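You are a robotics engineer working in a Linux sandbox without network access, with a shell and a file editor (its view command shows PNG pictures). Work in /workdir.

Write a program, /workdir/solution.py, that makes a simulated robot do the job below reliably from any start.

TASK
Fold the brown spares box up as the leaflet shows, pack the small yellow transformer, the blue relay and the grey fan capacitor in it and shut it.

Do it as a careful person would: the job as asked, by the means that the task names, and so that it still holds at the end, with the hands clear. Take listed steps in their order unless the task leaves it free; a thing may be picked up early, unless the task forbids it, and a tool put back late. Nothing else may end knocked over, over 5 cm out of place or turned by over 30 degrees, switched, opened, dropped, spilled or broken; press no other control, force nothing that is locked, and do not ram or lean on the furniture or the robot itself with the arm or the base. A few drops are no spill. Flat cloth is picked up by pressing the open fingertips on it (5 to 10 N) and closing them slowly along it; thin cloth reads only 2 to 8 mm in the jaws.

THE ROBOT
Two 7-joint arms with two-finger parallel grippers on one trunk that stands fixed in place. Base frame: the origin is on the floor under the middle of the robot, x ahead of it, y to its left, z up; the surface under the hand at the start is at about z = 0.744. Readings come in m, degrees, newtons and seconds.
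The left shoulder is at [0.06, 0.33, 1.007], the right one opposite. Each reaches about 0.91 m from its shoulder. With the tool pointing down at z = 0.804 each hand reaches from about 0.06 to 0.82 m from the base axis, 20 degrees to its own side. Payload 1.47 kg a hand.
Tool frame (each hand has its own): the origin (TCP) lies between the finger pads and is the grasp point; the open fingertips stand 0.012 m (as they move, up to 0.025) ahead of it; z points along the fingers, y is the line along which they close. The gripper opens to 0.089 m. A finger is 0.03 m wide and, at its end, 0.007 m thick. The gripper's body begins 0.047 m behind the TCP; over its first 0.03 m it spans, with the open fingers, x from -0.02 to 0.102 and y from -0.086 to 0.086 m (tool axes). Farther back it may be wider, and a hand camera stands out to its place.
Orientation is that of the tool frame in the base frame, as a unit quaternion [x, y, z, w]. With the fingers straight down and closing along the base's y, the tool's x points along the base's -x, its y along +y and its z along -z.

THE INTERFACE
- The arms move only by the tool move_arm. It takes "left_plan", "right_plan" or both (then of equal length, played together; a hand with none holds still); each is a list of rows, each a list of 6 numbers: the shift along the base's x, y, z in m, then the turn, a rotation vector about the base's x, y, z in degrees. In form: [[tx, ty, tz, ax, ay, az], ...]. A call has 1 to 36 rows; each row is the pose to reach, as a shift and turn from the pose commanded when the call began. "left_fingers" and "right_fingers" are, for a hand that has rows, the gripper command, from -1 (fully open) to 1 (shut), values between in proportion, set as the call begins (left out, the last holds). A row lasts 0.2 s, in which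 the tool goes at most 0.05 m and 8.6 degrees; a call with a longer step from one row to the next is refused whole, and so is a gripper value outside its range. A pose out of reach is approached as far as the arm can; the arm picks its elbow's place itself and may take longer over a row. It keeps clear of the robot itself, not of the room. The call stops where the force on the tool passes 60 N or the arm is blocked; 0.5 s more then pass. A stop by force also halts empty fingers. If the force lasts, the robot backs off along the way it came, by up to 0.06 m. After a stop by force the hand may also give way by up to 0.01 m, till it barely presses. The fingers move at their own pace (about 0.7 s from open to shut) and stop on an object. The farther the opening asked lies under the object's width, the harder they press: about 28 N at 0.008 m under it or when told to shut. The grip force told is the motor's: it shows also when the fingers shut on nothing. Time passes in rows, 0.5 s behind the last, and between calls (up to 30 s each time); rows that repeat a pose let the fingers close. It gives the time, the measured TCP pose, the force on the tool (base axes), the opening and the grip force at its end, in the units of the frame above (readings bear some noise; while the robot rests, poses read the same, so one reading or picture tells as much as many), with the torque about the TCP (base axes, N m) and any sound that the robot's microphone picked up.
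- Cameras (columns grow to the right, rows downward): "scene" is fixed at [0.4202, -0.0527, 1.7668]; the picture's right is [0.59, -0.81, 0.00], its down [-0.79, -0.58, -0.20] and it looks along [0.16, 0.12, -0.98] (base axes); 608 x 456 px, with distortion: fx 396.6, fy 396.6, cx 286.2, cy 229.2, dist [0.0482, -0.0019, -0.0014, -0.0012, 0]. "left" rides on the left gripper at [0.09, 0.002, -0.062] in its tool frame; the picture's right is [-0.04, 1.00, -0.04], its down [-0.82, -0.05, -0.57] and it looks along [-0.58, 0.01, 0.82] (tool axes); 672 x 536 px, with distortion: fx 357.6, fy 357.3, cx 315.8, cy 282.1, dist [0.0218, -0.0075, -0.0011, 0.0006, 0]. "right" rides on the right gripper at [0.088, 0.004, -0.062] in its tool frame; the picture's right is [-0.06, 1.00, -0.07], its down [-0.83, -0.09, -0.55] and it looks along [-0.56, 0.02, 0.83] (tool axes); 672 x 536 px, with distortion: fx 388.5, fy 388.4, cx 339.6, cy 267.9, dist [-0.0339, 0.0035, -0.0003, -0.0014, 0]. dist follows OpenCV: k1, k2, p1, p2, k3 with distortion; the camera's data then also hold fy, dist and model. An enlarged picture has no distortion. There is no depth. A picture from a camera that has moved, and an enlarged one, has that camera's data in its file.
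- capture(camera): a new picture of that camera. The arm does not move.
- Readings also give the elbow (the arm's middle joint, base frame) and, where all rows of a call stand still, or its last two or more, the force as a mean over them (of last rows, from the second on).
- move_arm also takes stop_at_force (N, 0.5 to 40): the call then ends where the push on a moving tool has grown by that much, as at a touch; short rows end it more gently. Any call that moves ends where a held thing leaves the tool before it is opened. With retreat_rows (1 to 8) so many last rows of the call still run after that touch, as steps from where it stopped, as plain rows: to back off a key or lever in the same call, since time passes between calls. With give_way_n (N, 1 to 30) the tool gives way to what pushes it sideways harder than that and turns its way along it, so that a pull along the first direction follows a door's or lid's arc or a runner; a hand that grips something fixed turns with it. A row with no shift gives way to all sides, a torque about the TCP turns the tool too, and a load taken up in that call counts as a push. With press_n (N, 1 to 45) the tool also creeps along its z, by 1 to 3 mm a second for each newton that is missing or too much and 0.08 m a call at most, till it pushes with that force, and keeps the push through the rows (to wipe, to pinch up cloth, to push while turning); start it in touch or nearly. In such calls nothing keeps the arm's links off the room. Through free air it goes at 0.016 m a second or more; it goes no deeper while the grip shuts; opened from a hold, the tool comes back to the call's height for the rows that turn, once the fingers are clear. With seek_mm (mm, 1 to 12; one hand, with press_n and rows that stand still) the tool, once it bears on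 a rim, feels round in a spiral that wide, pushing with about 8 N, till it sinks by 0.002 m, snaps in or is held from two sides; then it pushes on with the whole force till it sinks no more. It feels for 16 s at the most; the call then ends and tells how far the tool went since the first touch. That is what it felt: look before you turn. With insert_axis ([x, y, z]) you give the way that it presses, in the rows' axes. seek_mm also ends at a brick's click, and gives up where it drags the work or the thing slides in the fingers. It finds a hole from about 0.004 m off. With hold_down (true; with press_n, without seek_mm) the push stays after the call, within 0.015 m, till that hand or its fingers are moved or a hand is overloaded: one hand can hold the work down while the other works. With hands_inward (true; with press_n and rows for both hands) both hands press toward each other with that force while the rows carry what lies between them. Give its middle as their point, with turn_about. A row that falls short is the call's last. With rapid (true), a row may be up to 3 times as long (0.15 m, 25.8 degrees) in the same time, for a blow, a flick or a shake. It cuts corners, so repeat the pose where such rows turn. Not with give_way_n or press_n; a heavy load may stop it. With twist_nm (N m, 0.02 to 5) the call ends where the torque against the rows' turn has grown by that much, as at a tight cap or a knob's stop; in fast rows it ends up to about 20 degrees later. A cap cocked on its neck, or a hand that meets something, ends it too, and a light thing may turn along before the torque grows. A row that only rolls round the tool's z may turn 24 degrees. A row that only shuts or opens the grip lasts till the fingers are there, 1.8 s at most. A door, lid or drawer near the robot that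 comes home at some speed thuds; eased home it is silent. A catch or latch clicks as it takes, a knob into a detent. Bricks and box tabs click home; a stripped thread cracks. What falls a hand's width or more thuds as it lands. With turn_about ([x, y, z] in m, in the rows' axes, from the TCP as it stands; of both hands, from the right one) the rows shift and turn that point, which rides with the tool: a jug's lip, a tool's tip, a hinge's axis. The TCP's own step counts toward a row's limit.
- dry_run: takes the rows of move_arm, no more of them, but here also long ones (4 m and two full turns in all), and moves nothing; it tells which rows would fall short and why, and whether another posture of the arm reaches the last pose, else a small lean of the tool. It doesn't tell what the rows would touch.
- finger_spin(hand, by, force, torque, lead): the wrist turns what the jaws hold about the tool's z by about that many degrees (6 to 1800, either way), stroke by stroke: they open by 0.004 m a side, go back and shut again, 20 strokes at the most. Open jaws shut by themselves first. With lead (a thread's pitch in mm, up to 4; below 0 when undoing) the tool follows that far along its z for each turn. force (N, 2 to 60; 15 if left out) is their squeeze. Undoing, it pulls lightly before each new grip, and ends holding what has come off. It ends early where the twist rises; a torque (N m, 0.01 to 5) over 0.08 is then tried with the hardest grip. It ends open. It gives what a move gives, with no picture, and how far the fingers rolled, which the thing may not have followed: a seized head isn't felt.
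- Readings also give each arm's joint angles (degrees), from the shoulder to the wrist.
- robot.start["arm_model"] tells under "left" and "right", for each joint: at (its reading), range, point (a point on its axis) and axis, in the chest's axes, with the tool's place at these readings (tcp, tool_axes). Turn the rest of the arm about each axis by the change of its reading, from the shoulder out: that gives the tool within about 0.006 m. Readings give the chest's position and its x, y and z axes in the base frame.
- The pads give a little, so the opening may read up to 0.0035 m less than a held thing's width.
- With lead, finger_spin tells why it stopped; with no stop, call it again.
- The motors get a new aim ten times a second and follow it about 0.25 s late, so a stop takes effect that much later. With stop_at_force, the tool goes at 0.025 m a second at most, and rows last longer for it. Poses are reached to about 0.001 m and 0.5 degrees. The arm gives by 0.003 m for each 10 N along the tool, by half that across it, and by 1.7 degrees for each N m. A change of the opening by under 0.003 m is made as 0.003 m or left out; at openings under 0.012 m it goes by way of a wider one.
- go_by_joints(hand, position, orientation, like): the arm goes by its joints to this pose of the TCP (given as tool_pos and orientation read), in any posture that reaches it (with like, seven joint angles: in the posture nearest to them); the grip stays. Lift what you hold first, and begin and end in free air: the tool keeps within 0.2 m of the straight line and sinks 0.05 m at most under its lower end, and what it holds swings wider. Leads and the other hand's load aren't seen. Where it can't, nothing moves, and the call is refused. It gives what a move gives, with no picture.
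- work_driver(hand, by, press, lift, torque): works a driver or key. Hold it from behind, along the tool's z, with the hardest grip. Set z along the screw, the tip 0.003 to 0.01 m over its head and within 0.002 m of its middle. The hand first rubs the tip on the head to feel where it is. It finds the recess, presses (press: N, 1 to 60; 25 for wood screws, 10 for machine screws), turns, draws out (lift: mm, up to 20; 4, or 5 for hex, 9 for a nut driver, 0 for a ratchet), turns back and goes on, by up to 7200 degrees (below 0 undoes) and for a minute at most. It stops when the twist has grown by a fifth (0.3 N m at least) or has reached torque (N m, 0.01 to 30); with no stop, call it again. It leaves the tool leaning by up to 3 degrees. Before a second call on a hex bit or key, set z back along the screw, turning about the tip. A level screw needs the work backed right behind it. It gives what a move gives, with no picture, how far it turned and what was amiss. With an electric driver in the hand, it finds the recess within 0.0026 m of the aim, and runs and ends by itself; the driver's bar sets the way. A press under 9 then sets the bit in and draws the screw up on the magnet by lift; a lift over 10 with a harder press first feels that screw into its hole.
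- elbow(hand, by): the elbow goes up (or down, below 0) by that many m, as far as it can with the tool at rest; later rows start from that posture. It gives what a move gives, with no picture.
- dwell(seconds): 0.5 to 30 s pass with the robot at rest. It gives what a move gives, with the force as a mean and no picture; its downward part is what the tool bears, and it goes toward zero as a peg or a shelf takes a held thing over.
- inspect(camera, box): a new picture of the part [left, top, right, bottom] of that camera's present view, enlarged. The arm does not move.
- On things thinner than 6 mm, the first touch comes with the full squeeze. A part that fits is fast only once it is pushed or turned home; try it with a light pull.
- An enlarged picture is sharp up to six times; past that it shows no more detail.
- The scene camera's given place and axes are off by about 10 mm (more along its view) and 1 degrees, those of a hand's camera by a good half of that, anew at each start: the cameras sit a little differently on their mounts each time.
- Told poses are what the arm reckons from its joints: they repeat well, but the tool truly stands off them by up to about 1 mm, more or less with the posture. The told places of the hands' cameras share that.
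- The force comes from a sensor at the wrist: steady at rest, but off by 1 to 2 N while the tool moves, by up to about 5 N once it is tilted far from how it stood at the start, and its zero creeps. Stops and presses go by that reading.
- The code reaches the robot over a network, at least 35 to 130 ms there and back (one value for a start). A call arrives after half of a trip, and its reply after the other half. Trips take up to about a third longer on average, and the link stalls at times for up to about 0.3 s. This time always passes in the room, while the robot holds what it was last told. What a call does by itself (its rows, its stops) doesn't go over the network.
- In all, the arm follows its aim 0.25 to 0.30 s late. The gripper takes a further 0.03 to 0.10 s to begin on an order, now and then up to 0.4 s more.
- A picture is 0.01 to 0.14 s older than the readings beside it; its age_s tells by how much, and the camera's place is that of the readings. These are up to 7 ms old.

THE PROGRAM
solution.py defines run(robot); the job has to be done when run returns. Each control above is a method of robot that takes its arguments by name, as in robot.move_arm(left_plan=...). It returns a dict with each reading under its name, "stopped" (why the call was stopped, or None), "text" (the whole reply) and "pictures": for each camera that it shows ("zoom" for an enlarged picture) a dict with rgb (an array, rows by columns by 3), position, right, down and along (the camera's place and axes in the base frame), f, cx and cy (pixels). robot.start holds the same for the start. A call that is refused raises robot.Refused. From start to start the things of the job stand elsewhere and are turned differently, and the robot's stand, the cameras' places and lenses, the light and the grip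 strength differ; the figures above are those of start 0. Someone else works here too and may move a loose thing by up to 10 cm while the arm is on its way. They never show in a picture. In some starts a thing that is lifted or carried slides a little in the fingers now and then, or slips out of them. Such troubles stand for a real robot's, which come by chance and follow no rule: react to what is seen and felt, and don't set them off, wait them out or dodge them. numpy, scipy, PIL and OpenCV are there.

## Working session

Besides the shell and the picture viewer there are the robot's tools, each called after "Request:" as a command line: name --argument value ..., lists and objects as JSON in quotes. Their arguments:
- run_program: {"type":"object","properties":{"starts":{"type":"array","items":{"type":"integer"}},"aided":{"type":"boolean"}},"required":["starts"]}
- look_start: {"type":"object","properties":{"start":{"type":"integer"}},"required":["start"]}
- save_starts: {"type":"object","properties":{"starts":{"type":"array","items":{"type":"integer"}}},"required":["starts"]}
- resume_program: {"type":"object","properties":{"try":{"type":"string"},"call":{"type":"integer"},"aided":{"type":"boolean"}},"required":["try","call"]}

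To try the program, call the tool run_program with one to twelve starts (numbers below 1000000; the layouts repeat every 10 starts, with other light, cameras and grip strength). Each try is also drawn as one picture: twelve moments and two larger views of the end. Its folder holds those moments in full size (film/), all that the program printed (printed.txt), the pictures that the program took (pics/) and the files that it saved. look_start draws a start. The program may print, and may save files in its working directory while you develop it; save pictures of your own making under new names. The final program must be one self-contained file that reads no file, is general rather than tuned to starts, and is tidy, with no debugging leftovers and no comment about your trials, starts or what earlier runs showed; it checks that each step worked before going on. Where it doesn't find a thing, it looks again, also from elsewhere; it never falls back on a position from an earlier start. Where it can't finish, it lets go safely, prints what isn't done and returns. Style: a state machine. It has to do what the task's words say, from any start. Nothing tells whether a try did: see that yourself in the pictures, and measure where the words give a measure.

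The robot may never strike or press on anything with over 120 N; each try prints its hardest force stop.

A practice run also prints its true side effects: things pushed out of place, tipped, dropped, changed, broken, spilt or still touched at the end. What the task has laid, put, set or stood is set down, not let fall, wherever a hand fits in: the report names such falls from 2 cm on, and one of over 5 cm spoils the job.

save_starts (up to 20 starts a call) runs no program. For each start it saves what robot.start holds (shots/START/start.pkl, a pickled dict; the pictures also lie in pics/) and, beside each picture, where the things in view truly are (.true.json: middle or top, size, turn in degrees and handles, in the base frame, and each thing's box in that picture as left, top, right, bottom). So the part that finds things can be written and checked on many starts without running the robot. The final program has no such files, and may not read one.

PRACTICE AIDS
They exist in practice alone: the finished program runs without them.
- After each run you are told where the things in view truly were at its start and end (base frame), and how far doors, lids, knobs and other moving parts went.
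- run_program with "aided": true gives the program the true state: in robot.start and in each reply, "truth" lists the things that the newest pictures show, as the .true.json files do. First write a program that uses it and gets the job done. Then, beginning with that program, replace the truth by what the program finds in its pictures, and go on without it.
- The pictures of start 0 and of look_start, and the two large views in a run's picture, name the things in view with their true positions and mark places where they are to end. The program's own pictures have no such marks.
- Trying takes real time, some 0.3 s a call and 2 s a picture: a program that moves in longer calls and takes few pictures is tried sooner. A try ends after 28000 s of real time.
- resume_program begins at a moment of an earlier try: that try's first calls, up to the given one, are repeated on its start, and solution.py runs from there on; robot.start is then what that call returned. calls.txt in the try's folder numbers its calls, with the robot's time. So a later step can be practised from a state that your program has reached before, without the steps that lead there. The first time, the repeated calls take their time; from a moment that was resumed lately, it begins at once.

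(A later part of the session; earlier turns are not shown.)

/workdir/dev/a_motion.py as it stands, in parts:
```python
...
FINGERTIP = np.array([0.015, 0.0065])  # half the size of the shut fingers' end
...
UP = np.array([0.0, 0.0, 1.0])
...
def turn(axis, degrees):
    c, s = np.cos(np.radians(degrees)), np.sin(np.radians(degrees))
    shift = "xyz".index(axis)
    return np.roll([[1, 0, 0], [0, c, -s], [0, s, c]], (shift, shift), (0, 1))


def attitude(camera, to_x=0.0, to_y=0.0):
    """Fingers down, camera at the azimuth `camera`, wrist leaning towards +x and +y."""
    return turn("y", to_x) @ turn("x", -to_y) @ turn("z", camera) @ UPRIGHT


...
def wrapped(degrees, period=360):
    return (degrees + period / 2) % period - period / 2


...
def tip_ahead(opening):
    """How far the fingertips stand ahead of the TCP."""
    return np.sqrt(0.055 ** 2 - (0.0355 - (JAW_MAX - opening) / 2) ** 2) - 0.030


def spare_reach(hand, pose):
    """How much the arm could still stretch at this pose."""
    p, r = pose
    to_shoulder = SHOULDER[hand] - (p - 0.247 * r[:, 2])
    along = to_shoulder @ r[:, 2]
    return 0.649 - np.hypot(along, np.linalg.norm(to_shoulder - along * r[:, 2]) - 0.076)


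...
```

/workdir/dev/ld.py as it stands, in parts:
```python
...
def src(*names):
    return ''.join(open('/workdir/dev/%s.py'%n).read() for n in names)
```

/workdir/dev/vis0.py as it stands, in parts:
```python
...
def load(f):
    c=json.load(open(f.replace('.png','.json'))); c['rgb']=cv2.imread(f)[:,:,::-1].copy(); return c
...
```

```bash
cd /workdir/dev; sed -n 330,650p d_job.py
```

```text
                views = []
                for aside in (0.1, -0.03):
                    self.arms.go("right", [self.view_pose("right", place, aside, 0.2)], jaw=JAW_MAX)
                    views.append(self.sight.shoot("right"))
                part = self.sight.find_part(name, views, self.box, self.bench)
                if part is None:
                    break
                if np.linalg.norm(part.frame.origin - place) < 0.05:
                    self.parts[name] = part
                    return part
                place = part.frame.origin
        self.parts.pop(name, None)
        raise Trouble(f"the {name} is not to be seen")

    @staticmethod
    def grasp_pose(point, att, width):
        """The pose with the fingertips just clear of the surface at a point."""
        clear = 0.005 + FINGERTIP[0] * abs(att[2, 0])
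        return point + clear * UP - att[:, 2] * tip_ahead(width), att

    def grasp_attitude(self, part):
        """The least lean about the closing line with which the hand reaches the part."""
        camera = wrapped(part.frame.yaw, 180)
        for lean in (0, -10, 10, -20, -30, -38):
            for azimuth in (camera, camera - np.copysign(180, camera)):
                att = turn("z", azimuth) @ attitude(0, lean)
                pose = self.grasp_pose(part.frame.origin + 0.05 * UP, att, part.size[1])
                if abs(azimuth) < 135 and spare_reach("right", pose) > 0.02:
                    return att
        raise Trouble("a part lies out of reach")

    def pick(self, part):
        arms, width = self.arms, part.size[1]
        grasp = self.grasp_pose(part.frame.origin, self.grasp_attitude(part), width)
        arms.straighten("right")
        arms.go("right", [moved(grasp, 0.06 * UP - 0.04 * grasp[1][:, 2]), moved(grasp, 0.05 * UP)], jaw=width + 0.022)
        arms.approach("right", [grasp])
        arms.set_jaw("right", width - 0.012)
        if abs(arms.opening("right") - width) > 0.006:
            arms.set_jaw("right", width + 0.022)
            raise Trouble("the fingers did not close on the part")
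        self.loaded = True
        arms.shift("right", 0.03 * UP, step=0.015, carrying=True)

    def put(self, point, yaw, wall=None):
        """Carries the held part low, rising only at `wall`, and sets it down by touch."""
        arms, width = self.arms, self.arms.opening("right")
        att = arms.aim["right"][1]
        att = turn("z", yaw - np.degrees(np.arctan2(att[1, 0], att[0, 0]))) @ att
        down = self.grasp_pose(point, att, width)
        way = [moved(down, 0.03 * UP)]
        if wall is not None:
            before = self.grasp_pose(wall, att, width)
            way = [moved(before, 0.03 * UP), moved(before, 0.062 * UP), moved(down, 0.059 * UP)] + way
        arms.go("right", way, step=0.025, angle=6, carrying=True)
        if not arms.go("right", [moved(down, 0.012 * DOWN)], step=0.003, stop_at_force=3, carrying=True):
            raise Trouble("the part did not come to rest")
        arms.set_jaw("right", width + 0.009)
        self.loaded = False
        arms.shift("right", 0.08 * UP)

    def in_box(self, part):
        """Whether the part lies inside, clear of where the wings and the flap will come."""
        corners = part.frame.point([part.size * (i, j, 0) for i in (-0.5, 0.5) for j in (-0.5, 0.5)])
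        return np.all(np.abs(self.box.frame.local(corners)[:, :2]) < (0.07, 0.057))

    # -- shutting

    def shut_lid(self):
        """The left hand brings the lid over, then backs the box while the right tucks the flap in.

        The right fingers stand astride the lid's front edge: one bends the flap, one holds the lid down.
        """
        arms, box, jaw, lever = self.arms, self.box, 0.045, 0.024
        back, lid, flap = (box.angle[name] for name in ("back", "lid", "flap"))

        def front(y, z):
            return box.frame.touch((0, y, z), attitude(0, 0, -40), (0, 1, 0))

        def behind(y, z):
            return box.frame.touch((0, y, z), attitude(0, 0, 40), (0, -1, 0))

        def on_top(z, lean):
            return box.frame.tool((0, -0.03, z), attitude(0, 0, lean), jaw, finger=-1)

        def push(back, lid):
            reach = np.interp(back + lid, [45, 120], [0.125, 0.07])
            spot, way = box.bent({"back": back, "lid": lid}).outside("lid", 0, reach)
            return box.frame.bear(spot, attitude(0, -10, np.interp(back + lid, [35, 90], [65, 58])), way)

        def tuck(lid, flap, more=0.0):
            bent = box.bent({"back": 90, "lid": lid, "flap": flap})
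            _, along, across = turn("x", flap) @ (0, lever, 0)
            on_flap, _ = bent.outside("flap", 0, lever)
            on_lid, _ = bent.outside("lid", 0, LID_LENGTH + along - np.sqrt(jaw ** 2 - across ** 2))
            _, y, z = on_lid - on_flap
            return box.frame.tool(on_flap + (0, more, 0), attitude(0, 0, -np.degrees(np.arctan2(z, y))), jaw, finger=1)

        arms.go("right", [front(-0.1, 0.13), front(-0.1, 0.03), front(-0.078, 0.03)])
        first = push(back - 13, lid)
        wide = moved(first, box.frame.axes @ (0, 0.03, 0))
        arms.go("left", [moved(wide, 0.13 * UP), wide, first])
        arms.go("left", [push(a, lid) for a in sweep(back - 13, 90, 5)] + [push(90, a) for a in sweep(lid, 45, 5)])
        arms.go("right", [front(-0.12, 0.04), front(-0.12, 0.18)])
        arms.move({"left": [push(90, a) for a in sweep(45, 58, 4)], "right": [moved(tuck(61, flap), 0.06 * UP)]},
                  jaws={"right": jaw})
        arms.go("right", [tuck(61, flap + 5)], step=0.015)
        arms.go("left", [behind(0.06, 0.1), behind(0.11, 0.08), behind(0.11, 0.04), behind(0.077, 0.04)], step=0.02)
        arms.go("right", [tuck(*a) for a in np.linspace((61, flap + 5), (66, 96), 8)])
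        give = (arms.give("left") - arms.give("right")) @ box.frame.axes[:, 1]
        more = np.clip(give + 0.001, 0.002, 0.007)
        arms.go("right", [tuck(69, 103, more), tuck(73, 103, more), tuck(78, 100, more)], step=0.003)
        blocked = arms.go("right", [on_top(0.072, -19), on_top(WALL_HEIGHT - 0.001, 2)], stop_at_force=10)
        self.robot.dwell(seconds=0.5 if blocked else HOLD)
        arms.go("right", [on_top(0.11, 0), front(-0.11, 0.15)], step=0.008)
        arms.go("left", [behind(0.13, 0.04), behind(0.17, 0.2)], step=0.01)

    # -- the states

    def survey(self):
        """find the blank and the table"""
        arms = self.arms
        views = []
        if arms.aim["left"][1][0, 0] < 0:
            views = [self.sight.shoot(hand) for hand in HANDS]
            via = {hand: -s * np.copysign(90, arms.reading[hand + "_joint angles"][6]) for hand, s in SIDE.items()}
            arms.move({hand: [(np.array([0.46, -s * 0.24, 1.0]), attitude(a)) for a in (via[hand], 0)]
                       for hand, s in SIDE.items()})
        self.hover(*HANDS, aside=0.2)
        views += [self.sight.shoot(hand) for hand in HANDS]
        self.box = self.sight.find_blank(views, self.box)
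        arms.move({"left": [(np.array([0.55, self.box.place[1] + 0.17, 0.96]), attitude(65, -10))],
                   "right": [(np.array([0.55, min(self.box.place[1], 0.2) - 0.2, 0.96]), attitude(-55, -10))]})
        views += [self.sight.shoot(hand) for hand in HANDS]
        spot = self.box.frame.tool((-0.04, 0.04, CARD), self.box.frame.axes.T @ UPRIGHT)
        arms.go("left", [moved(spot, 0.08 * UP), moved(spot, 0.02 * UP)])
        if not arms.go("left", [moved(spot, 0.02 * DOWN)], step=0.002, stop_at_force=4):
            raise Trouble("the fingers did not meet the card")
        table = arms.fingertips("left")[2] - CARD
        arms.shift("left", 0.08 * UP)
        self.box = self.sight.calibrate(views, Box(self.box.place, table))
        self.bench = self.sight.find_bench(views[-4:], self.box)
        return self.clear

    def clear(self):
        """set the parts aside"""
        self.hover("left", aside=0.25)
        for name in BERTH:
            if name not in self.parts:
                self.find(name)
        sideways = {name: self.bench.local(part.frame.origin)[1] for name, part in self.parts.items()}
        in_the_way = [name for name in BERTH if sideways[name] > CLEAR_OF_BOX]
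        if not in_the_way:
            return self.sides
        name = min(in_the_way, key=sideways.get)
        part = self.find(name)
        others = [other.frame.origin for other in self.parts.values() if other is not part]
        spots = [self.bench.point((x, y, 0)) for x, y in PARKING]
        spot = max(spots, key=lambda p: min([0.065] + [np.linalg.norm(p - other) for other in others]))
        self.pick(part)
        self.put(spot, self.bench.yaw)
        self.parts[name] = Part(Frame(spot, self.bench.axes), part.size)
        self.find(name)
        return self.clear

    def to_edge(self):
        """Slides the blank a step towards hanging over the table's edge, front wall first."""
        if self.box.place[0] > self.bench.origin[0] + 0.12 or self.box.place[1] > 0.15:
            self.hover("right", aside=0.3)
            self.drag({"left": (0, 0.055)}, self.on_bench(*HALFWAY, self.box.place[2] - self.bench.yaw))
        else:
            self.drag({"left": (0, 0.22), "right": (0.06, 0.05)}, self.on_bench(*OVER_EDGE))

    def sides(self):
        """fold the sides up"""
        self.look(*[name for name in PANELS if f"{name.split()[0]} side" in self.bends and "wing" not in name])
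        low = [hand for hand in HANDS if self.box.angle[hand + " side"] < SIDE_UP]
        if not low:
            return self.ears
        if self.bends or self.lies_at(OVER_EDGE):
            self.fold_side(low[0])
        else:
            self.to_edge()
        return self.sides

    def ears(self):
        """fold the ears in"""
        self.look(*[name for name in self.bends if "ear" in name])
        for hand in HANDS:
            wanted = {hand + " front ear": FRONT_EAR_IN, hand + " back ear": BACK_EAR_IN}
            names = [name for name, angle in wanted.items() if self.box.angle[name] < angle]
            if names:
                self.fold_ears(hand, names)
                return self.ears
        return self.front_wall

    def front_wall(self):
        """raise the front wall"""
        self.look("front")
        if self.box.angle["front"] > WALL_RAISED:
            return self.roll
        self.raise_front()
        return self.front_wall

    def roll(self):
        """roll the inner wall over and lock its tabs"""
        self.look("front", "inner")
        if self.box.angle["front"] > 80 and self.box.angle["inner"] > 165:
            if self.locked:
                return self.back_wall
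            self.lock_tabs()
        elif self.lies_at(SIDEWAYS):
            self.locked = False
            self.roll_front()
        else:
            self.drag({"left": (0, 0.24), "right": (0, 0.04)}, self.on_bench(*SIDEWAYS))
        return self.roll

    def back_wall(self):
        """raise the back wall"""
        self.look("back", "lid")
        if self.box.angle["back"] > WALL_RAISED:
            return self.wings
        if self.bench.local(self.box.panel("lid").point((-0.106, 0.108, 0)))[0] < -0.024:
            self.raise_back()
        else:
            self.drag({"left": (0, 0.24), "right": (0, 0.02)}, self.on_bench(*SIDEWAYS))
        return self.back_wall

    def wings(self):
        """fold the lid's wings in"""
        self.look("back", "lid", "left wing", "right wing")
        flat = [side for side in HANDS[::-1] if self.box.angle[side + " wing"] < WING_IN]
        if not flat:
            return self.flap
        self.take_lid()
        for side in flat:
            self.fold_wing(side)
        self.carry(PACKING)
        self.arms.go("left", self.lid_way()[::-1])
        self.arms.let_go("left", 0.03, 0.08)
        self.arms.shift("left", 0.06 * UP)
        return self.wings

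    def flap(self):
        """fold the lid's flap in"""
        self.look("flap")
        if self.box.angle["flap"] > FLAP_IN:
            return self.pack
        self.fold_flap()
        return self.flap

    def pack(self):
        """pack the parts"""
        self.look()
        self.hover("left", aside=0.34)
        for name, berth in BERTH.items():
            if name in self.packed:
                continue
            part = self.find(name)
            if self.in_box(part):
                self.packed.add(name)
                continue
            berth = self.box.frame.child((*berth, CARD), np.eye(3))
            self.pick(part)
            self.put(berth.origin, berth.yaw, wall=self.box.frame.point((BERTH[name][0], -0.135, 0)))
            self.parts[name] = Part(berth, part.size)
            return self.pack
        return self.shut

    def shut(self):
        """shut the lid"""
        self.look("back", "lid", "flap")
        if self.box.angle["back"] + self.box.angle["lid"] > 176 and self.box.angle["flap"] > 60:
            return None
        self.shut_lid()
        self.box = self.box.bent({"back": 88, "lid": 92, "flap": 86})
        return self.shut

    # -- the machine

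    def withdraw(self):
        """Sets down what is held, lets go and lifts both hands clear."""
        arms = self.arms
        if self.loaded and arms.reading["right_finger_force"] > 5:
            arms.shift("right", 0.1 * DOWN, stop_at_force=3)
        self.loaded = False
        for hand in HANDS[::-1]:
            if arms.opening(hand) > 0.001:
                arms.set_jaw(hand, min(arms.opening(hand) + 0.02, JAW_MAX))
            arms.aim[hand] = arms.pose(hand)
            if arms.fingertips(hand)[2] < self.box.table + 0.2:
                arms.shift(hand, -0.07 * arms.aim[hand][1][:, 2], step=0.015)
                arms.aim[hand] = arms.pose(hand)
                arms.shift(hand, (self.box.table + 0.22 - arms.aim[hand][0][2]) * UP)

    def run(self, state=None):
        steps = [self.survey, self.clear, self.sides, self.ears, self.front_wall, self.roll,
                 self.back_wall, self.wings, self.flap, self.pack, self.shut]
        state, visits = state or steps[0], Counter()
        while state and visits[state] < VISITS:
            visits[state] += 1
            try:
                state = state()
            except (Trouble, self.robot.Refused) as trouble:
                print(f"While trying to {state.__doc__}: {trouble}")
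                try:
                    self.withdraw()
                except (Trouble, self.robot.Refused) as trouble:
                    print(f"While withdrawing: {trouble}")
        if state:
            print("Not done: " + "; ".join(step.__doc__ for step in steps[steps.index(state):]))


def run(robot):
    Job(robot).run()
```

```bash
cd /workdir/dev; for f in t_true.py r_true.py r_dev.py dbg.py mkt.sh mk.sh resume.py s.py b.sh ld.py mont.py; do echo "#### $f"; cat $f; done
```

```text
#### t_true.py


LONG={'left side':'left side','right side':'right side','left front ear':'left front ear','right front ear':'right front ear','left back ear':'left back ear','right back ear':'right back ear','front':'front wall','back':'back wall','lid':'lid','flap':'lid flap','left wing':'left lid wing','right wing':'right lid wing'}
PNAME={'capacitor':'grey fan capacitor','relay':'blue relay','transformer':'small yellow transformer'}
def true_box(T,table=None):
    b=T['box']; A=dict.fromkeys(PANELS,0.0)
    for k,n in LONG.items():
        if n in T: A[k]=T[n]['now']
    A['inner']=T.get('wall top',{'now':0})['now']+T.get('inner wall',{'now':0})['now']
    return Box((*b['centre'][:2],b['yaw']),table or b['centre'][2]-0.0015,A)
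def true_part(T,name,table):
    t=T[PNAME[name]]; s=t['size']; cap=name=='capacitor'
    return Part(Frame((*t['centre'][:2],table),turn('z',t['yaw']+90*cap)),np.array([s[1],s[0],s[2]] if cap else s))
EDGES={(0.628,0.159):(0.453,-1.5),(0.599,0.141):(0.450,-6.2),(0.628,0.176):(0.443,6.3),(0.619,0.263):(0.493,2),(0.596,0.092):(0.461,0.3),(0.636,0.211):(0.454,-5.7),(0.575,0.323):(0.419,7.1),(0.643,0.256):(0.432,3.4),(0.573,0.196):(0.413,0.75),(0.629,0.14):(0.480,-6.2)}
class TrueSight:
    def __init__(s,robot): s.robot=robot; s.n=0
    def shoot(s,hand):
        s.robot.capture(camera=hand); s.n+=1; r=s.robot.now
        return dict(n=s.n-1,hand=hand,pos=r[hand+'_tool_pos'],quat=r[hand+'_orientation'])
    def note(s,kind,views,box,**kw):
        with open('looks.pkl','ab') as f: pickle.dump(dict(kind=kind,call=s.robot.n,views=views,T=s.robot.T,prior=(box.place,box.table,box.angle),**kw),f)
    def track(s,box,views,creases): s.note('track',views,box,creases=creases); return true_box(s.robot.T,box.table)
    def find_blank(s,views,box): s.note('blank',views,box); return true_box(s.robot.T)
    def calibrate(s,views,box): s.note('calibrate',views,box); log('TABLE',box.table,s.robot.T['box']['foot_top_z']); return box
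    def find_bench(s,views,box):
        s.note('bench',views,box); x,a=EDGES[min(EDGES,key=lambda k:np.hypot(*(box.place[:2]-k)))]
        return Frame((x,0,box.table),turn('z',a))
    def find_part(s,name,views,box,bench): s.note('part',views,box,name=name); return true_part(s.robot.T,name,box.table)
#### r_true.py


Sight=TrueSight
#### r_dev.py


MAXTROUBLE=3
class Enough(Exception): pass
def devjob(robot):
    spy=Spy(robot); job=Job(spy); n=[0]; V=Counter()
    def pr(*a):
        log('PRINT',*a); n[0]+=1
        if n[0]>=MAXTROUBLE: raise Enough
    globals()['print']=pr
    import functools,types
    for name in 'survey clear sides ears front_wall roll back_wall wings flap pack shut'.split():
        def mk(f,name=name):
            @functools.wraps(f)
            def g(self):
                log('== %s at call %d'%(name,spy.n))
                with open('states.pkl','ab') as fh: pickle.dump((name,spy.n,dump_job(self)),fh)
                V[name]+=1
                if name=='shut' and V[name]>3: raise Enough
                return f(self)
            return g
        if not hasattr(getattr(Job,name),'__wrapped__'): setattr(Job,name,mk(getattr(Job,name)))
    return job
def dump_job(j):
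    return dict(box=(j.box.place.tolist(),float(j.box.table),{k:float(v) for k,v in j.box.angle.items()}),bench=None if j.bench is None else (j.bench.origin.tolist(),float(j.bench.yaw)),
        parts={k:(p.frame.origin.tolist(),float(p.frame.yaw),p.size.tolist()) for k,p in j.parts.items()},packed=sorted(j.packed),bends={k:float(v) for k,v in j.bends.items()},locked=bool(j.locked),
        mounts={k:np.array(v).tolist() for k,v in getattr(j.sight,'mounts',{}).items()})
def run(robot):
    try: devjob(robot).run(); log('== END')
    except Enough: log('== GAVE UP')
#### dbg.py
import pickle
np.set_printoptions(precision=4, suppress=True, linewidth=200)
SHORT={'left side':'LS','right side':'RS','left front ear':'LFE','right front ear':'RFE','left back ear':'LBE','right back ear':'RBE','front wall':'FW','wall top':'WT','inner wall':'IW','back wall':'BW','lid':'LID','lid flap':'FL','left lid wing':'LW','right lid wing':'RW'}
def truth(r):
    return {t['name'].replace('brown spares box ','').replace('brown spares ',''):t for t in r.get('truth',[])}
def log(*a):
    with open('log.txt','a') as f: f.write(' '.join(map(str,a))+'\n')
class Spy:
    """Logs every call."""
    def __init__(s,robot):
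        s._r=robot; s.start=robot.start; s.Refused=robot.Refused; s.n=0; s.last={}; s.now=robot.start; s.T=truth(robot.start)
    def __getattr__(s,name):
        def call(**kw):
            before=s.now; r=getattr(s._r,name)(**kw); s.n+=1; s.now=r if 'left_tool_pos' in r else s.now; T=truth(r); s.T.update(T)
            o='%d %s t%.0f'%(s.n,name[:4]+''.join(h[0].upper() for h in ('left','right') if h+'_plan' in kw),r.get('time_s',-1))
            cur={k:round(T[n]['now']) for n,k in SHORT.items() if n in T}
            if 'box' in T: cur['box']='(%d,%d,%d)y%gt%g'%(*np.round(np.array(T['box']['centre'])*1000),T['box']['yaw'],T['box']['tilt'])
            for k,v in cur.items():
                if s.last.get(k,0)!=v: o+=' %s%s'%(k,v)
            s.last.update(cur)
            for h in ('left','right'):
                f=r.get(h+'_mean force',r.get(h+'_wrist_force',[0,0,0]))
                if np.linalg.norm(f)>1.5: o+=' F%s(%.1f,%.1f,%.1f)'%(h[0],*f)
                if r.get(h+'_finger_force',0)>2 and r[h+'_gripper_width']>0.0003: o+=' G%s%.1f/%.0fN'%(h[0],r[h+'_gripper_width']*1000,r[h+'_finger_force'])
                if r.get(h+'_elbow',[0,0,2])[2]<1.0: o+=' ELBOW%s%.2f'%(h[0],r[h+'_elbow'][2])
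            if name=='move_arm' and 'left_tool_pos' in before:
                c=plan_clearance(before,r,kw)
                if c[0]<0.012: o+=' NEAR%.0f:%s/%s'%(c[0]*1000,c[1],c[2])
                for h in HANDS:
                    q=r[h+'_joint angles']
                    if abs(q[6])>160 or q[3]>170 or abs(q[4])>160 or q[5]<-85: o+=' JOINTS%s%s'%(h[0],np.round(q).astype(int))
            if r.get('stopped'): o+=' STOP '+r['stopped'][11:80]
            for k,v in r.items():
                if 'sound' in k or 'hear' in k or 'microph' in k: o+=' %s:%s'%(k,v)
                elif 'reach' in k or 'clear' in k: o+=' SHORT %s %s'%(k[0],str(v)[:130])
            log(o)
            with open('calls.pkl','ab') as f: pickle.dump((name,kw,{k:v for k,v in r.items() if k!='pictures'}),f)
            return r
        return call
def true_pose(T):
    b=T['box']; yaw=b['yaw']; o=np.array(b['centre'])
    for n in ('back wall','front wall'):
        pass
    return o,yaw
def snap(robot,centre,half=0.17):
    c=SCENE if 'scene' not in robot.start['pictures'] else robot.start['pictures']['scene']
    if c is None: c=robot.capture(camera='scene')['pictures']['scene']; globals()['SCENE']=c
    d=np.array(centre)-c['position']; z=d@c['along']
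    u=c['cx']+c['f']*(d@c['right'])/z; v=c['cy']+c['f']*(d@c['down'])/z; h=c['f']*half/z
    robot.inspect(camera='scene',box=[int(max(0,u-h*1.33)),int(max(0,v-h)),int(min(607,u+h*1.33)),int(min(455,v+h))])
SCENE=None
def _boxes(jaw):
    k=0.05+0.41*jaw; t=tip_ahead(jaw)
    B={'body':((-0.03,-0.052,-0.08),(0.03,0.052,-0.047)),'body2':((-0.0375,-0.05,-0.15),(0.0375,0.05,-0.08)),'block':((-0.056,-0.02,-0.12),(-0.03,0.02,-0.076)),
       'cam':((0.07,-0.018,-0.1),(0.118,0.022,-0.055)),'bracket':((0.03,-0.008,-0.11),(0.09,0.01,-0.07)),'wrist':((-0.038,-0.038,-0.3),(0.038,0.038,-0.15))}
    for s in (-1,1):
        y=sorted((s*jaw/2,s*(jaw/2+0.008))); B['pad%d'%s]=((-0.015,y[0],t-0.04),(0.015,y[1],t))
        y=sorted((s*jaw/2,s*k)); B['knuckle%d'%s]=((-0.015,y[0],-0.07),(0.015,y[1],t-0.045))
    return {n:(np.array(a),np.array(b)) for n,(a,b) in B.items()}
_G=np.array([(i,j,k) for i in np.linspace(0,1,4) for j in np.linspace(0,1,4) for k in np.linspace(0,1,5)])
def clearance(pl,jl,pr,jr):
    if np.linalg.norm(pl[0]-pr[0])>0.35: return 1,'',''
    best=(1,'','')
    for (pa,ja,pb,jb,sw) in ((pl,jl,pr,jr,1),(pr,jr,pl,jl,-1)):
        A=_boxes(ja); names=list(A); P=np.vstack([a+(b-a)*_G for a,b in A.values()]); Q=((P@pa[1].T+pa[0])-pb[0])@pb[1]
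        for n,(a,b) in _boxes(jb).items():
            e=np.maximum(a-Q,Q-b); d=np.linalg.norm(np.maximum(e,0),axis=1)+np.minimum(e.max(1),0); i=d.argmin()
            if d[i]<best[0]: best=(d[i],)+(names[i//len(_G)],n)[::sw]
    return best
def plan_clearance(before,after,kw):
    P={h:(np.array(before[h+'_tool_pos']),Rotation.from_quat(before[h+'_orientation']).as_matrix()) for h in HANDS}
    n=max(len(kw.get(h+'_plan',[])) for h in HANDS); best=(1,'','')
    for i in range(n):
        Q={h:(P[h][0]+kw[h+'_plan'][i][:3],Rotation.from_rotvec(kw[h+'_plan'][i][3:],degrees=True).as_matrix()@P[h][1]) if h+'_plan' in kw else P[h] for h in HANDS}
        best=min(best,clearance(Q['left'],min(JAW_MAX,after['left_gripper_width']),Q['right'],min(JAW_MAX,after['right_gripper_width'])))
    return best
#### mkt.sh
#!/bin/bash
cd /workdir; dev/mk.sh dev/a_motion.py dev/b_model.py dev/d_job.py dev/dbg.py dev/t_true.py dev/r_true.py dev/r_dev.py "$@"
#### mk.sh
#!/bin/bash
cd /workdir; cat "$@" > solution.py; python3 -m py_compile solution.py
#### resume.py
"""resume.py run call -> writes tmp/resume.py"""
import sys,pickle,glob
d=glob.glob('/workdir/runs/%s*'%sys.argv[1])[0]
S=[]
with open(d+'/states.pkl','rb') as f:
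    try:
        while 1: S.append(pickle.load(f))
    except EOFError: pass
if len(sys.argv)<3: print([(n,c) for n,c,_ in S]); sys.exit()
name,call,D=[s for s in S if s[1]==int(sys.argv[2])][0]
open('/workdir/tmp/resume.py','w').write(f'''

def run(robot):
    job=devjob(robot); D={D!r}; job.robot.n={call}
    job.box=Box(*D['box']); job.bench=D['bench'] and Frame(D['bench'][0],turn('z',D['bench'][1]))
    job.parts={{k:Part(Frame(o,turn('z',y)),np.array(s)) for k,(o,y,s) in D['parts'].items()}}
    job.packed=set(D['packed']); job.bends=D['bends']; job.locked=D['locked']
    if D['mounts']: job.sight.mounts={{k:np.array(v) for k,v in D['mounts'].items()}}
    try: job.run(job.{sys.argv[3] if len(sys.argv)>3 else name}); log('== END')
    except Enough: log('== GAVE UP')
''')
print(d,name,call)
#### s.py
"""one line per state: truth at each state's entry + anomalies"""
import sys,re,glob
for a in sys.argv[1:]:
  for d in sorted(glob.glob('/workdir/runs/%s*'%a)):
    print('#####',d.split('/')[-1],open(d+'/calls.txt').read().strip().split('\n')[-1]); cur={}; ch={}; line=''; fmax=0
    def flush():
        if line: print(line,' '.join(k+v for k,v in ch.items()),'Fmax%.0f'%fmax if fmax>22 else '')
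    for l in open(d+'/log.txt'):
        l=l.rstrip()
        if l.startswith('=='): flush(); ch={}; fmax=0; line=l[3:].replace(' at call ','@'); continue
        if not re.match(r'\d+ ',l): print('   ',l[:200]); continue
        for k,v in re.findall(r' (LS|RS|LFE|RFE|LBE|RBE|FW|WT|IW|BW|LID|FL|LW|RW)(-?\d+)',l):
            if k not in ch: cur.setdefault(k,0); cur['0'+k]=cur[k]
            cur[k]=int(v); ch[k]=v
            if abs(cur[k]-cur['0'+k])<3: ch.pop(k); cur[k]=cur['0'+k]
        m=re.search(r'box(\S+)',l)
        if m: ch['box']=m.group(1)
        for f in re.findall(r'F[lr]\(([^)]*)\)',l): fmax=max(fmax,sum(float(x)**2 for x in f.split(','))**.5)
        if re.search(r'NEAR(-\d+|[0-2]):|JOINTS|SHORT|ELBOW.0\.[0-7]|ELBOW.0\.8[0-4]|heard|STOP(?!.*as much as|.*left the tool)',l): print('   ',l.split()[0],' '.join(re.findall(r'NEAR\S+|JOINTS.\[[^]]*\]|SHORT.*|ELBOW\S+|heard.*|STOP.*',l))[:170])
    flush()
#### b.sh
#!/bin/bash
# b.sh run : compact log
cd /workdir; d=$(ls -d runs/$1* | tail -1); echo $d $(tail -1 $d/calls.txt)
sed -E 's/ G[lr][0-9.]+\/[0-9]+N//g; s/ ELBOW[lr][0-9.]+//g; s/ F[lr]\(-?[0-9]\.[0-9],-?[0-9]\.[0-9],-?1?[0-9]\.[0-9]\)//g; s/STOP row [0-9]+ \(.*as much as was ?a?s?/touch/' $d/log.txt | grep -vE '^[0-9]+ [a-zA-Z_]+ t-?[0-9]+$' | sed -E 's/ t[0-9]+ / /' | cut -c1-200
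#### ld.py
import pickle,glob,sys
def loadall(f):
    S=[]
    with open(f,'rb') as fh:
        try:
            while 1: S.append(pickle.load(fh))
        except EOFError: pass
    return S
def rundir(n): return glob.glob('/workdir/runs/%s*'%n)[0]
def src(*names):
    return ''.join(open('/workdir/dev/%s.py'%n).read() for n in names)
#### mont.py
import sys
from PIL import Image, ImageDraw
out=sys.argv[1]; cols=int(sys.argv[2]); scale=float(sys.argv[3]); fs=sys.argv[4:]
ims=[Image.open(f).convert('RGB') for f in fs]
ims=[i.resize((int(i.size[0]*scale),int(i.size[1]*scale)),Image.LANCZOS) for i in ims]
W=max(i.size[0] for i in ims);H=max(i.size[1] for i in ims)
o=Image.new('RGB',(cols*W,-(-len(ims)//cols)*H))
for k,i in enumerate(ims):
    ImageDraw.Draw(i).text((3,3),'/'.join(fs[k].split('/')[-3:]).replace('pics/',''),fill=(255,255,0))
    o.paste(i,((k%cols)*W,(k//cols)*H))
o.save(out)
```

View /workdir/start0/pics/000_scene.png

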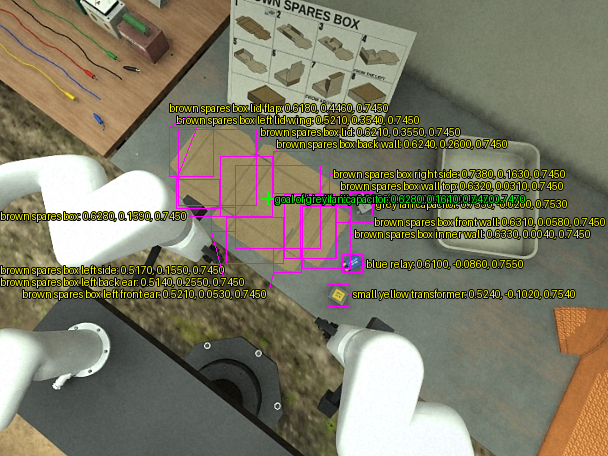

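```bash
cd /workdir; ls runs | tail -20; ls runs/043_start3 runs/043_start3/pics | head -90; python3 dev/s.py 043
```

```text
031_start0
032_start0
033_start0
034_start0
035_start0
036_start0
037_start0
038_start0
039_start0
040_start0
041_start0
042_start3
042_start6
042_start9
043_start3
043_start6
043_start9
044_start3
045_start3
046_start3
runs/043_start3:
calls.pkl
calls.txt
film
film.png
log.txt
looks.pkl
pics
printed.txt
solution.py
states.pkl

runs/043_start3/pics:
000_left.json
000_left.png
000_right.json
000_right.png
000_scene.json
000_scene.png
001_left.json
001_left.png
002_right.json
002_right.png
007_left.json
007_left.png
008_right.json
008_right.png
011_left.json
011_left.png
012_right.json
012_right.png
020_right.json
020_right.png
022_right.json
022_right.png
024_right.json
024_right.png
026_right.json
026_right.png
029_right.json
029_right.png
031_right.json
031_right.png
033_right.json
033_right.png
036_right.json
036_right.png
038_right.json
038_right.png
040_right.json
040_right.png
043_right.json
043_right.png
045_right.json
045_right.png
058_right.json
058_right.png
061_right.json
061_right.png
064_right.json
064_right.png
066_right.json
066_right.png
080_right.json
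080_right.png
082_right.json
082_right.png
086_right.json
086_right.png
088_right.json
088_right.png
102_right.json
102_right.png
105_right.json
105_right.png
109_left.json
109_left.png
110_right.json
110_right.png
123_left.json
123_left.png
124_right.json
124_right.png
136_left.json
136_left.png
137_right.json
137_right.png
150_left.json
150_left.png
151_right.json
##### 043_start3 201 327.5 s move_arm
    TABLE 0.734733187260455 [0.735, 0.738]
survey@0 box(619,263,737)y-31t0 
clear@13  
clear@50  
clear@67  
clear@85  
sides@86 box(618,253,737)y-32t0 
sides@98 box(617,243,737)y-32t0 
sides@109 box(616,233,737)y-33t0 
sides@120 box(615,224,737)y-33t0 
sides@132 box(614,213,737)y-33t0 
sides@144 box(613,202,737)y-34t0 
sides@156 box(612,191,737)y-34t0 
sides@168 box(609,179,737)y-35t0 
sides@179 box(609,177,737)y-35t0 
    PRINT Not done: fold the sides up; fold the ears in; raise the front wall; roll the inner wall over and lock its tabs; raise the back wall; fold the lid's wings in; fold the lid's flap in; pack the pa
sides@190 box(610,175,737)y-36t0 
END  
##### 043_start6 58 66.2 s capture
    TABLE 0.7319334784604606 [0.732, 0.735]
survey@0 box(575,323,733)y13t0 
    PRINT While trying to set the parts aside: a part lies out of reach
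clear@13  
    PRINT While trying to set the parts aside: a part lies out of reach
clear@45  
    PRINT While trying to set the parts aside: a part lies out of reach
clear@53  
GAVE UP  
##### 043_start9 391 711.6 s move_arm
    TABLE 0.742433138726781 [0.742, 0.745]
survey@0 box(629,140,744)y-2t0 
clear@13  
clear@54  
clear@72  
clear@90  
sides@91 box(577,33,744)y-1t0 
sides@103 box(470,64,744)y-69t0 
sides@113 box(476,92,744)y-90t0 
sides@123 box(481,99,744)y-95t0 
sides@133 box(483,97,744)y-93t0 LS90 LFE-34 LBE-34 
sides@148 box(484,100,744)y-96t0 RS90 RFE-36 RBE-36 
sides@163  
ears@166 box(485,100,744)y-96t0 LFE89 LBE91 
ears@190 box(487,100,744)y-96t0 RFE88 RBE91 
ears@214  
front_wall@217 box(487,99,744)y-96t0 FW47 
front_wall@232  
roll@236 box(532,90,744)y-37t0 FW44 
roll@247 box(548,79,744)y-18t0 
roll@258 box(555,75,744)y-10t0 
    PRINT While trying to roll the inner wall over and lock its tabs: the inner wall did not come down against the front wall
roll@270 box(560,71,744)y-10t0 FW52 WT57 IW53 
    PRINT While trying to roll the inner wall over and lock its tabs: the inner wall did not come down against the front wall
roll@312 box(564,75,744)y-10t0 WT53 IW67 
    PRINT While trying to roll the inner wall over and lock its tabs: the inner wall did not come down against the front wall
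roll@354 box(568,81,744)y-10t0 
GAVE UP  
```

```bash
cd /workdir; ls shots/3 shots/3/pics; python3 - <<'E'
import json,glob
d=json.load(open(glob.glob('shots/3/pics/*scene.true.json')[0]))
for t in d['things']: print(t['name'], {k:v for k,v in t.items() if k in('centre','size','yaw')})
E
python3 - <<'E'
import pickle,numpy as np,cv2
ims=[]
for n in range(10):
    s=pickle.load(open('/workdir/shots/%d/start.pkl'%n,'rb')); c=s['pictures']['scene']
    xs=np.linspace(1.05,0.3,300); ys=np.linspace(0.8,-0.55,540)
    P=np.stack(np.broadcast_arrays(xs[:,None],ys[None,:],0.742),-1)-np.array(c['position'])
    z=P@np.array(c['along']); a=P@np.array(c['right'])/z; b=P@np.array(c['down'])/z; k=1+c['dist'][0]*(a*a+b*b)
    im=cv2.remap(np.array(c['rgb']),(c['cx']+c['f']*a*k).astype('f'),(c['cy']+c['f']*b*k).astype('f'),cv2.INTER_LINEAR)
    cv2.putText(im,str(n),(5,20),0,0.7,(255,255,0),2); ims.append(im)
ims+= [ims[0]*0]*2
cv2.imwrite('/workdir/tmp/lay.png',np.vstack([np.hstack(ims[i:i+3]) for i in range(0,12,3)])[...,::-1])
E
```

```text
shots/3:
pics
start.pkl

shots/3/pics:
000_left.json
000_left.png
000_left.true.json
000_right.json
000_right.png
000_right.true.json
000_scene.json
000_scene.png
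000_scene.true.json
brown spares box {'centre': [0.619, 0.263, 0.736], 'size': [0.173, 0.153, 0.003], 'yaw': -31.0}
small yellow transformer {'centre': [0.651, -0.126, 0.746], 'size': [0.044, 0.038, 0.022], 'yaw': 137.0}
brown spares box inside {'size': [0.146, 0.116], 'yaw': -31.0}
blue relay {'centre': [0.805, -0.038, 0.746], 'size': [0.04, 0.026, 0.022], 'yaw': 37.0}
grey fan capacitor {'centre': [0.724, -0.069, 0.745], 'size': [0.049, 0.04, 0.02], 'yaw': -47.0}
brown spares box left front ear {'centre': [0.471, 0.233, 0.736]}
brown spares box inner wall {'centre': [0.538, 0.13, 0.736]}
brown spares box wall top {'centre': [0.552, 0.153, 0.736]}
brown spares box front wall {'centre': [0.566, 0.177, 0.736]}
brown spares box left side {'centre': [0.524, 0.32, 0.736]}
brown spares box right front ear {'centre': [0.66, 0.118, 0.736]}
brown spares box left back ear {'centre': [0.576, 0.406, 0.736]}
brown spares box right side {'centre': [0.713, 0.206, 0.736]}
brown spares box back wall {'centre': [0.671, 0.349, 0.736]}
brown spares box right back ear {'centre': [0.765, 0.291, 0.736]}
```

View /workdir/tmp/lay.png

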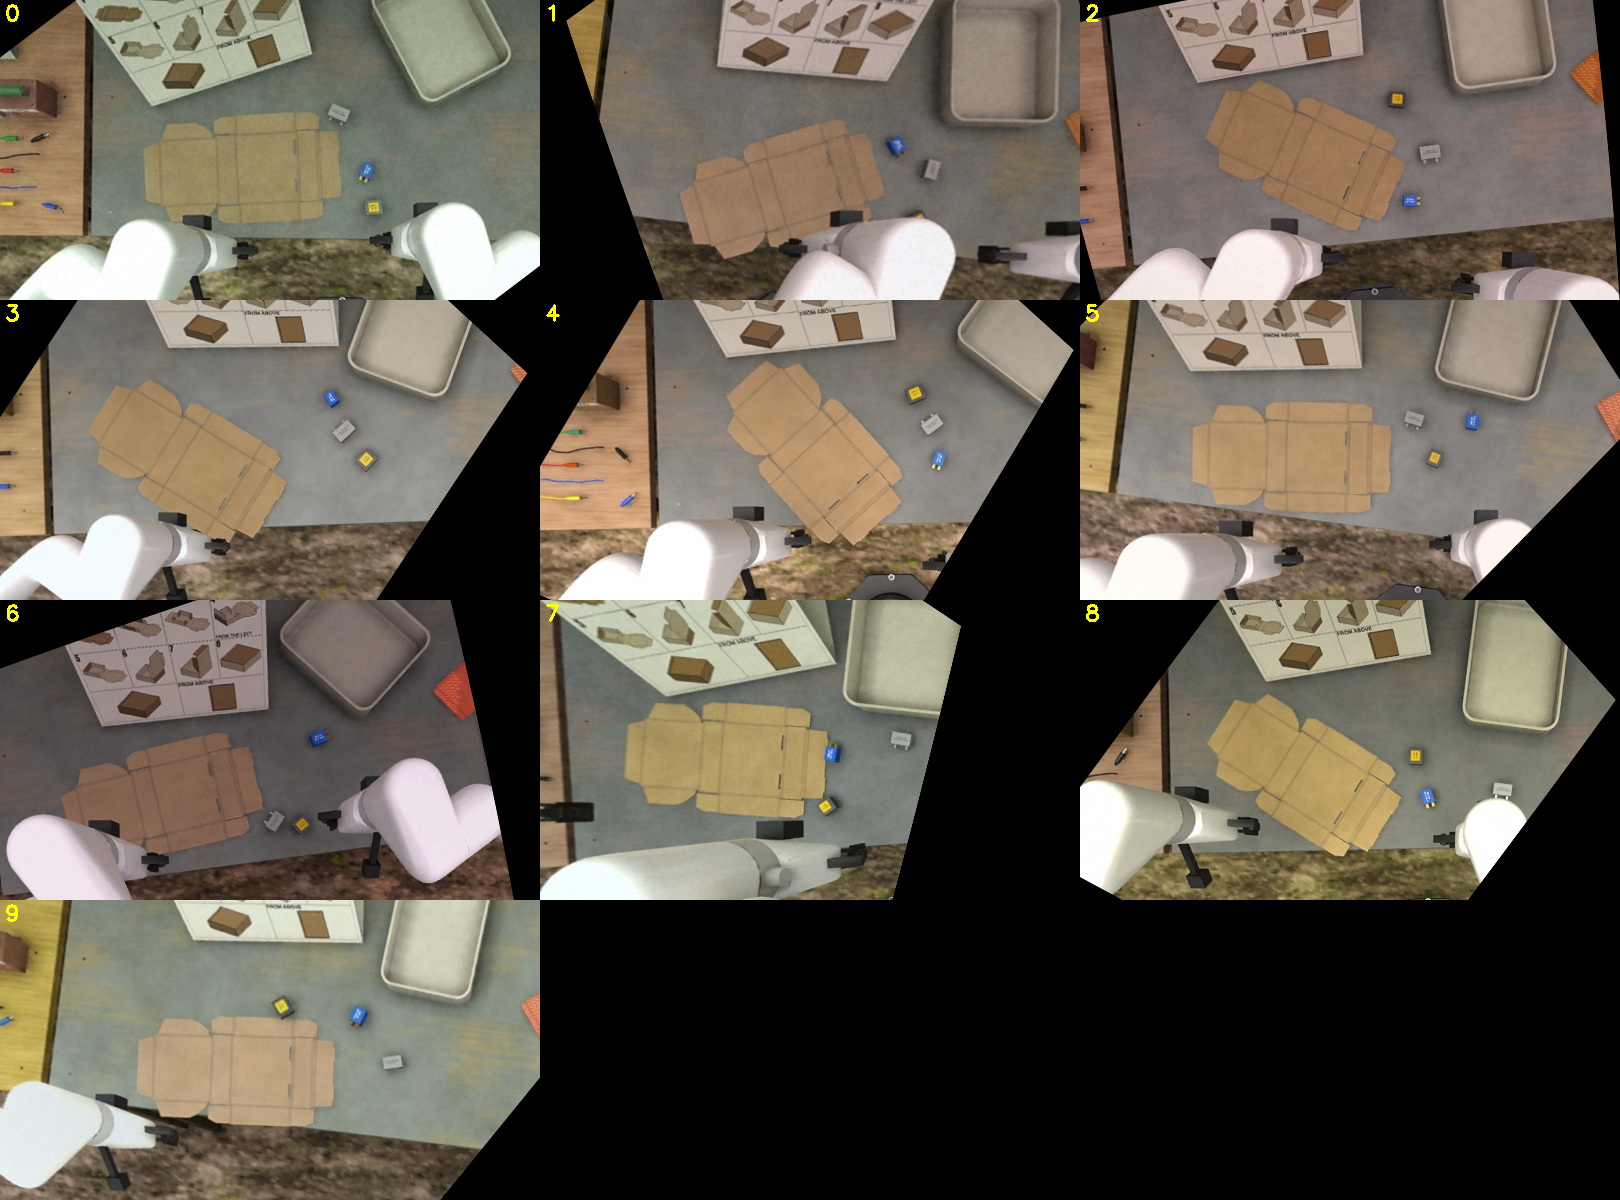

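```bash
cd /workdir; cat > tmp/reach.py <<'E'
import sys; sys.path.insert(0,'dev')
from ld import *
exec(src('a_motion','b_model'))
import json
def gp(point,att,width):
    clear = 0.005 + FINGERTIP[0] * abs(att[2, 0])
    return point + clear * UP - att[:, 2] * tip_ahead(width), att
for n in list(range(20)):
    d=json.load(open('shots/%d/pics/000_scene.true.json'%n)); o='%2d'%n
    for t in d['things']:
        if t['name'].split()[-1] in('transformer','relay','capacitor'):
            c=np.array(t['centre']); c[2]-=0.01; o+=' | %s (%.2f,%.2f) %4d'%(t['name'].split()[-1][:3],c[0],c[1],t['yaw'])
            for ax in (0,90):
                yaw=t['yaw']+ax+90*('capac' in t['name']); cam=wrapped(yaw,180); r=None
                for lean in (0,-10,10,-20,20,-30,-35,-40,-45):
                    for az in (cam,cam-np.copysign(180,cam)):
                        att=turn('z',az)@attitude(0,lean)
                        if r is None and abs(az)<135 and spare_reach('right',gp(c+0.0*UP,att,0.04))>0.015: r=(int(az),lean)
                o+=' %s'%(r,)
    print(o)
E
python3 tmp/reach.py
```

```text
 0 | tra (0.52,-0.10)  -86 (-86, 0) (4, 0) | rel (0.61,-0.09)  155 (-25, 0) (65, 0) | cap (0.75,-0.02)   65 (-25, -20) (65, -20)
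 1 | tra (0.51,-0.13)  -59 (-59, 0) (31, 0) | rel (0.69,-0.08) -148 (32, 0) (-58, 0) | cap (0.64,-0.16)  164 (74, 0) (-16, 0)
 2 | tra (0.79,0.01)   86 None (-4, -30) | rel (0.54,-0.03)  -90 (-90, 0) (0, 0) | cap (0.65,-0.08)   99 (9, 0) (-81, 0)
 3 | tra (0.65,-0.13)  137 (-43, 0) (47, 0) | rel (0.81,-0.04)   37 (37, -30) None | cap (0.72,-0.07)  -47 (43, -10) (-47, -10)
 4 | tra (0.78,-0.12)  -68 None (22, -10) | rel (0.62,-0.18)  161 (-19, 0) (71, 0) | cap (0.71,-0.16)  -54 (36, 0) (-54, 0)
 5 | tra (0.64,-0.08)  160 (-20, 0) (70, 0) | rel (0.73,-0.17)   -8 (-8, 0) (82, 0) | cap (0.73,-0.03)   74 (-16, -10) (74, -10)
 6 | tra (0.49,0.04)  130 (-50, 0) (40, 0) | rel (0.71,-0.01)  -70 None (20, -10) | cap (0.50,0.11)  -33 (57, 0) (-33, 0)
 7 | tra (0.53,0.07)  124 (-56, 0) (34, 0) | rel (0.66,0.06)  -10 (-10, -10) (80, -10) | cap (0.69,-0.11)   80 (-10, 0) (80, 0)
 8 | tra (0.65,-0.03)  178 (-2, 0) (88, 0) | rel (0.54,-0.06) -163 (17, 0) (-73, 0) | cap (0.56,-0.25)   83 (-7, 0) (83, 0)
 9 | tra (0.79,0.09)   30 (30, -35) None | rel (0.76,-0.10)  154 (-26, -10) (64, -10) | cap (0.65,-0.19)  -82 (8, 0) (-82, 0)
10 | tra (0.52,-0.10)  -86 (-86, 0) (4, 0) | rel (0.61,-0.09)  155 (-25, 0) (65, 0) | cap (0.75,-0.02)   65 (-25, -20) (65, -20)
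11 | tra (0.51,-0.13)  -59 (-59, 0) (31, 0) | rel (0.69,-0.08) -148 (32, 0) (-58, 0) | cap (0.64,-0.16)  164 (74, 0) (-16, 0)
12 | tra (0.79,0.01)   86 None (-4, -30) | rel (0.54,-0.03)  -90 (-90, 0) (0, 0) | cap (0.65,-0.08)   99 (9, 0) (-81, 0)
13 | tra (0.65,-0.13)  137 (-43, 0) (47, 0) | rel (0.81,-0.04)   37 (37, -30) None | cap (0.72,-0.07)  -47 (43, -10) (-47, -10)
14 | tra (0.78,-0.12)  -68 None (22, -10) | rel (0.62,-0.18)  161 (-19, 0) (71, 0) | cap (0.71,-0.16)  -54 (36, 0) (-54, 0)
15 | tra (0.64,-0.08)  160 (-20, 0) (70, 0) | rel (0.73,-0.17)   -8 (-8, 0) (82, 0) | cap (0.73,-0.03)   74 (-16, -10) (74, -10)
16 | tra (0.49,0.04)  130 (-50, 0) (40, 0) | rel (0.71,-0.01)  -70 None (20, -10) | cap (0.50,0.11)  -33 (57, 0) (-33, 0)
17 | tra (0.53,0.07)  124 (-56, 0) (34, 0) | rel (0.66,0.06)  -10 (-10, -10) (80, -10) | cap (0.69,-0.11)   80 (-10, 0) (80, 0)
18 | tra (0.65,-0.03)  178 (-2, 0) (88, 0) | rel (0.54,-0.06) -163 (17, 0) (-73, 0) | cap (0.56,-0.25)   83 (-7, 0) (83, 0)
19 | tra (0.79,0.09)   30 (30, -35) None | rel (0.76,-0.10)  154 (-26, -10) (64, -10) | cap (0.65,-0.19)  -82 (8, 0) (-82, 0)
```

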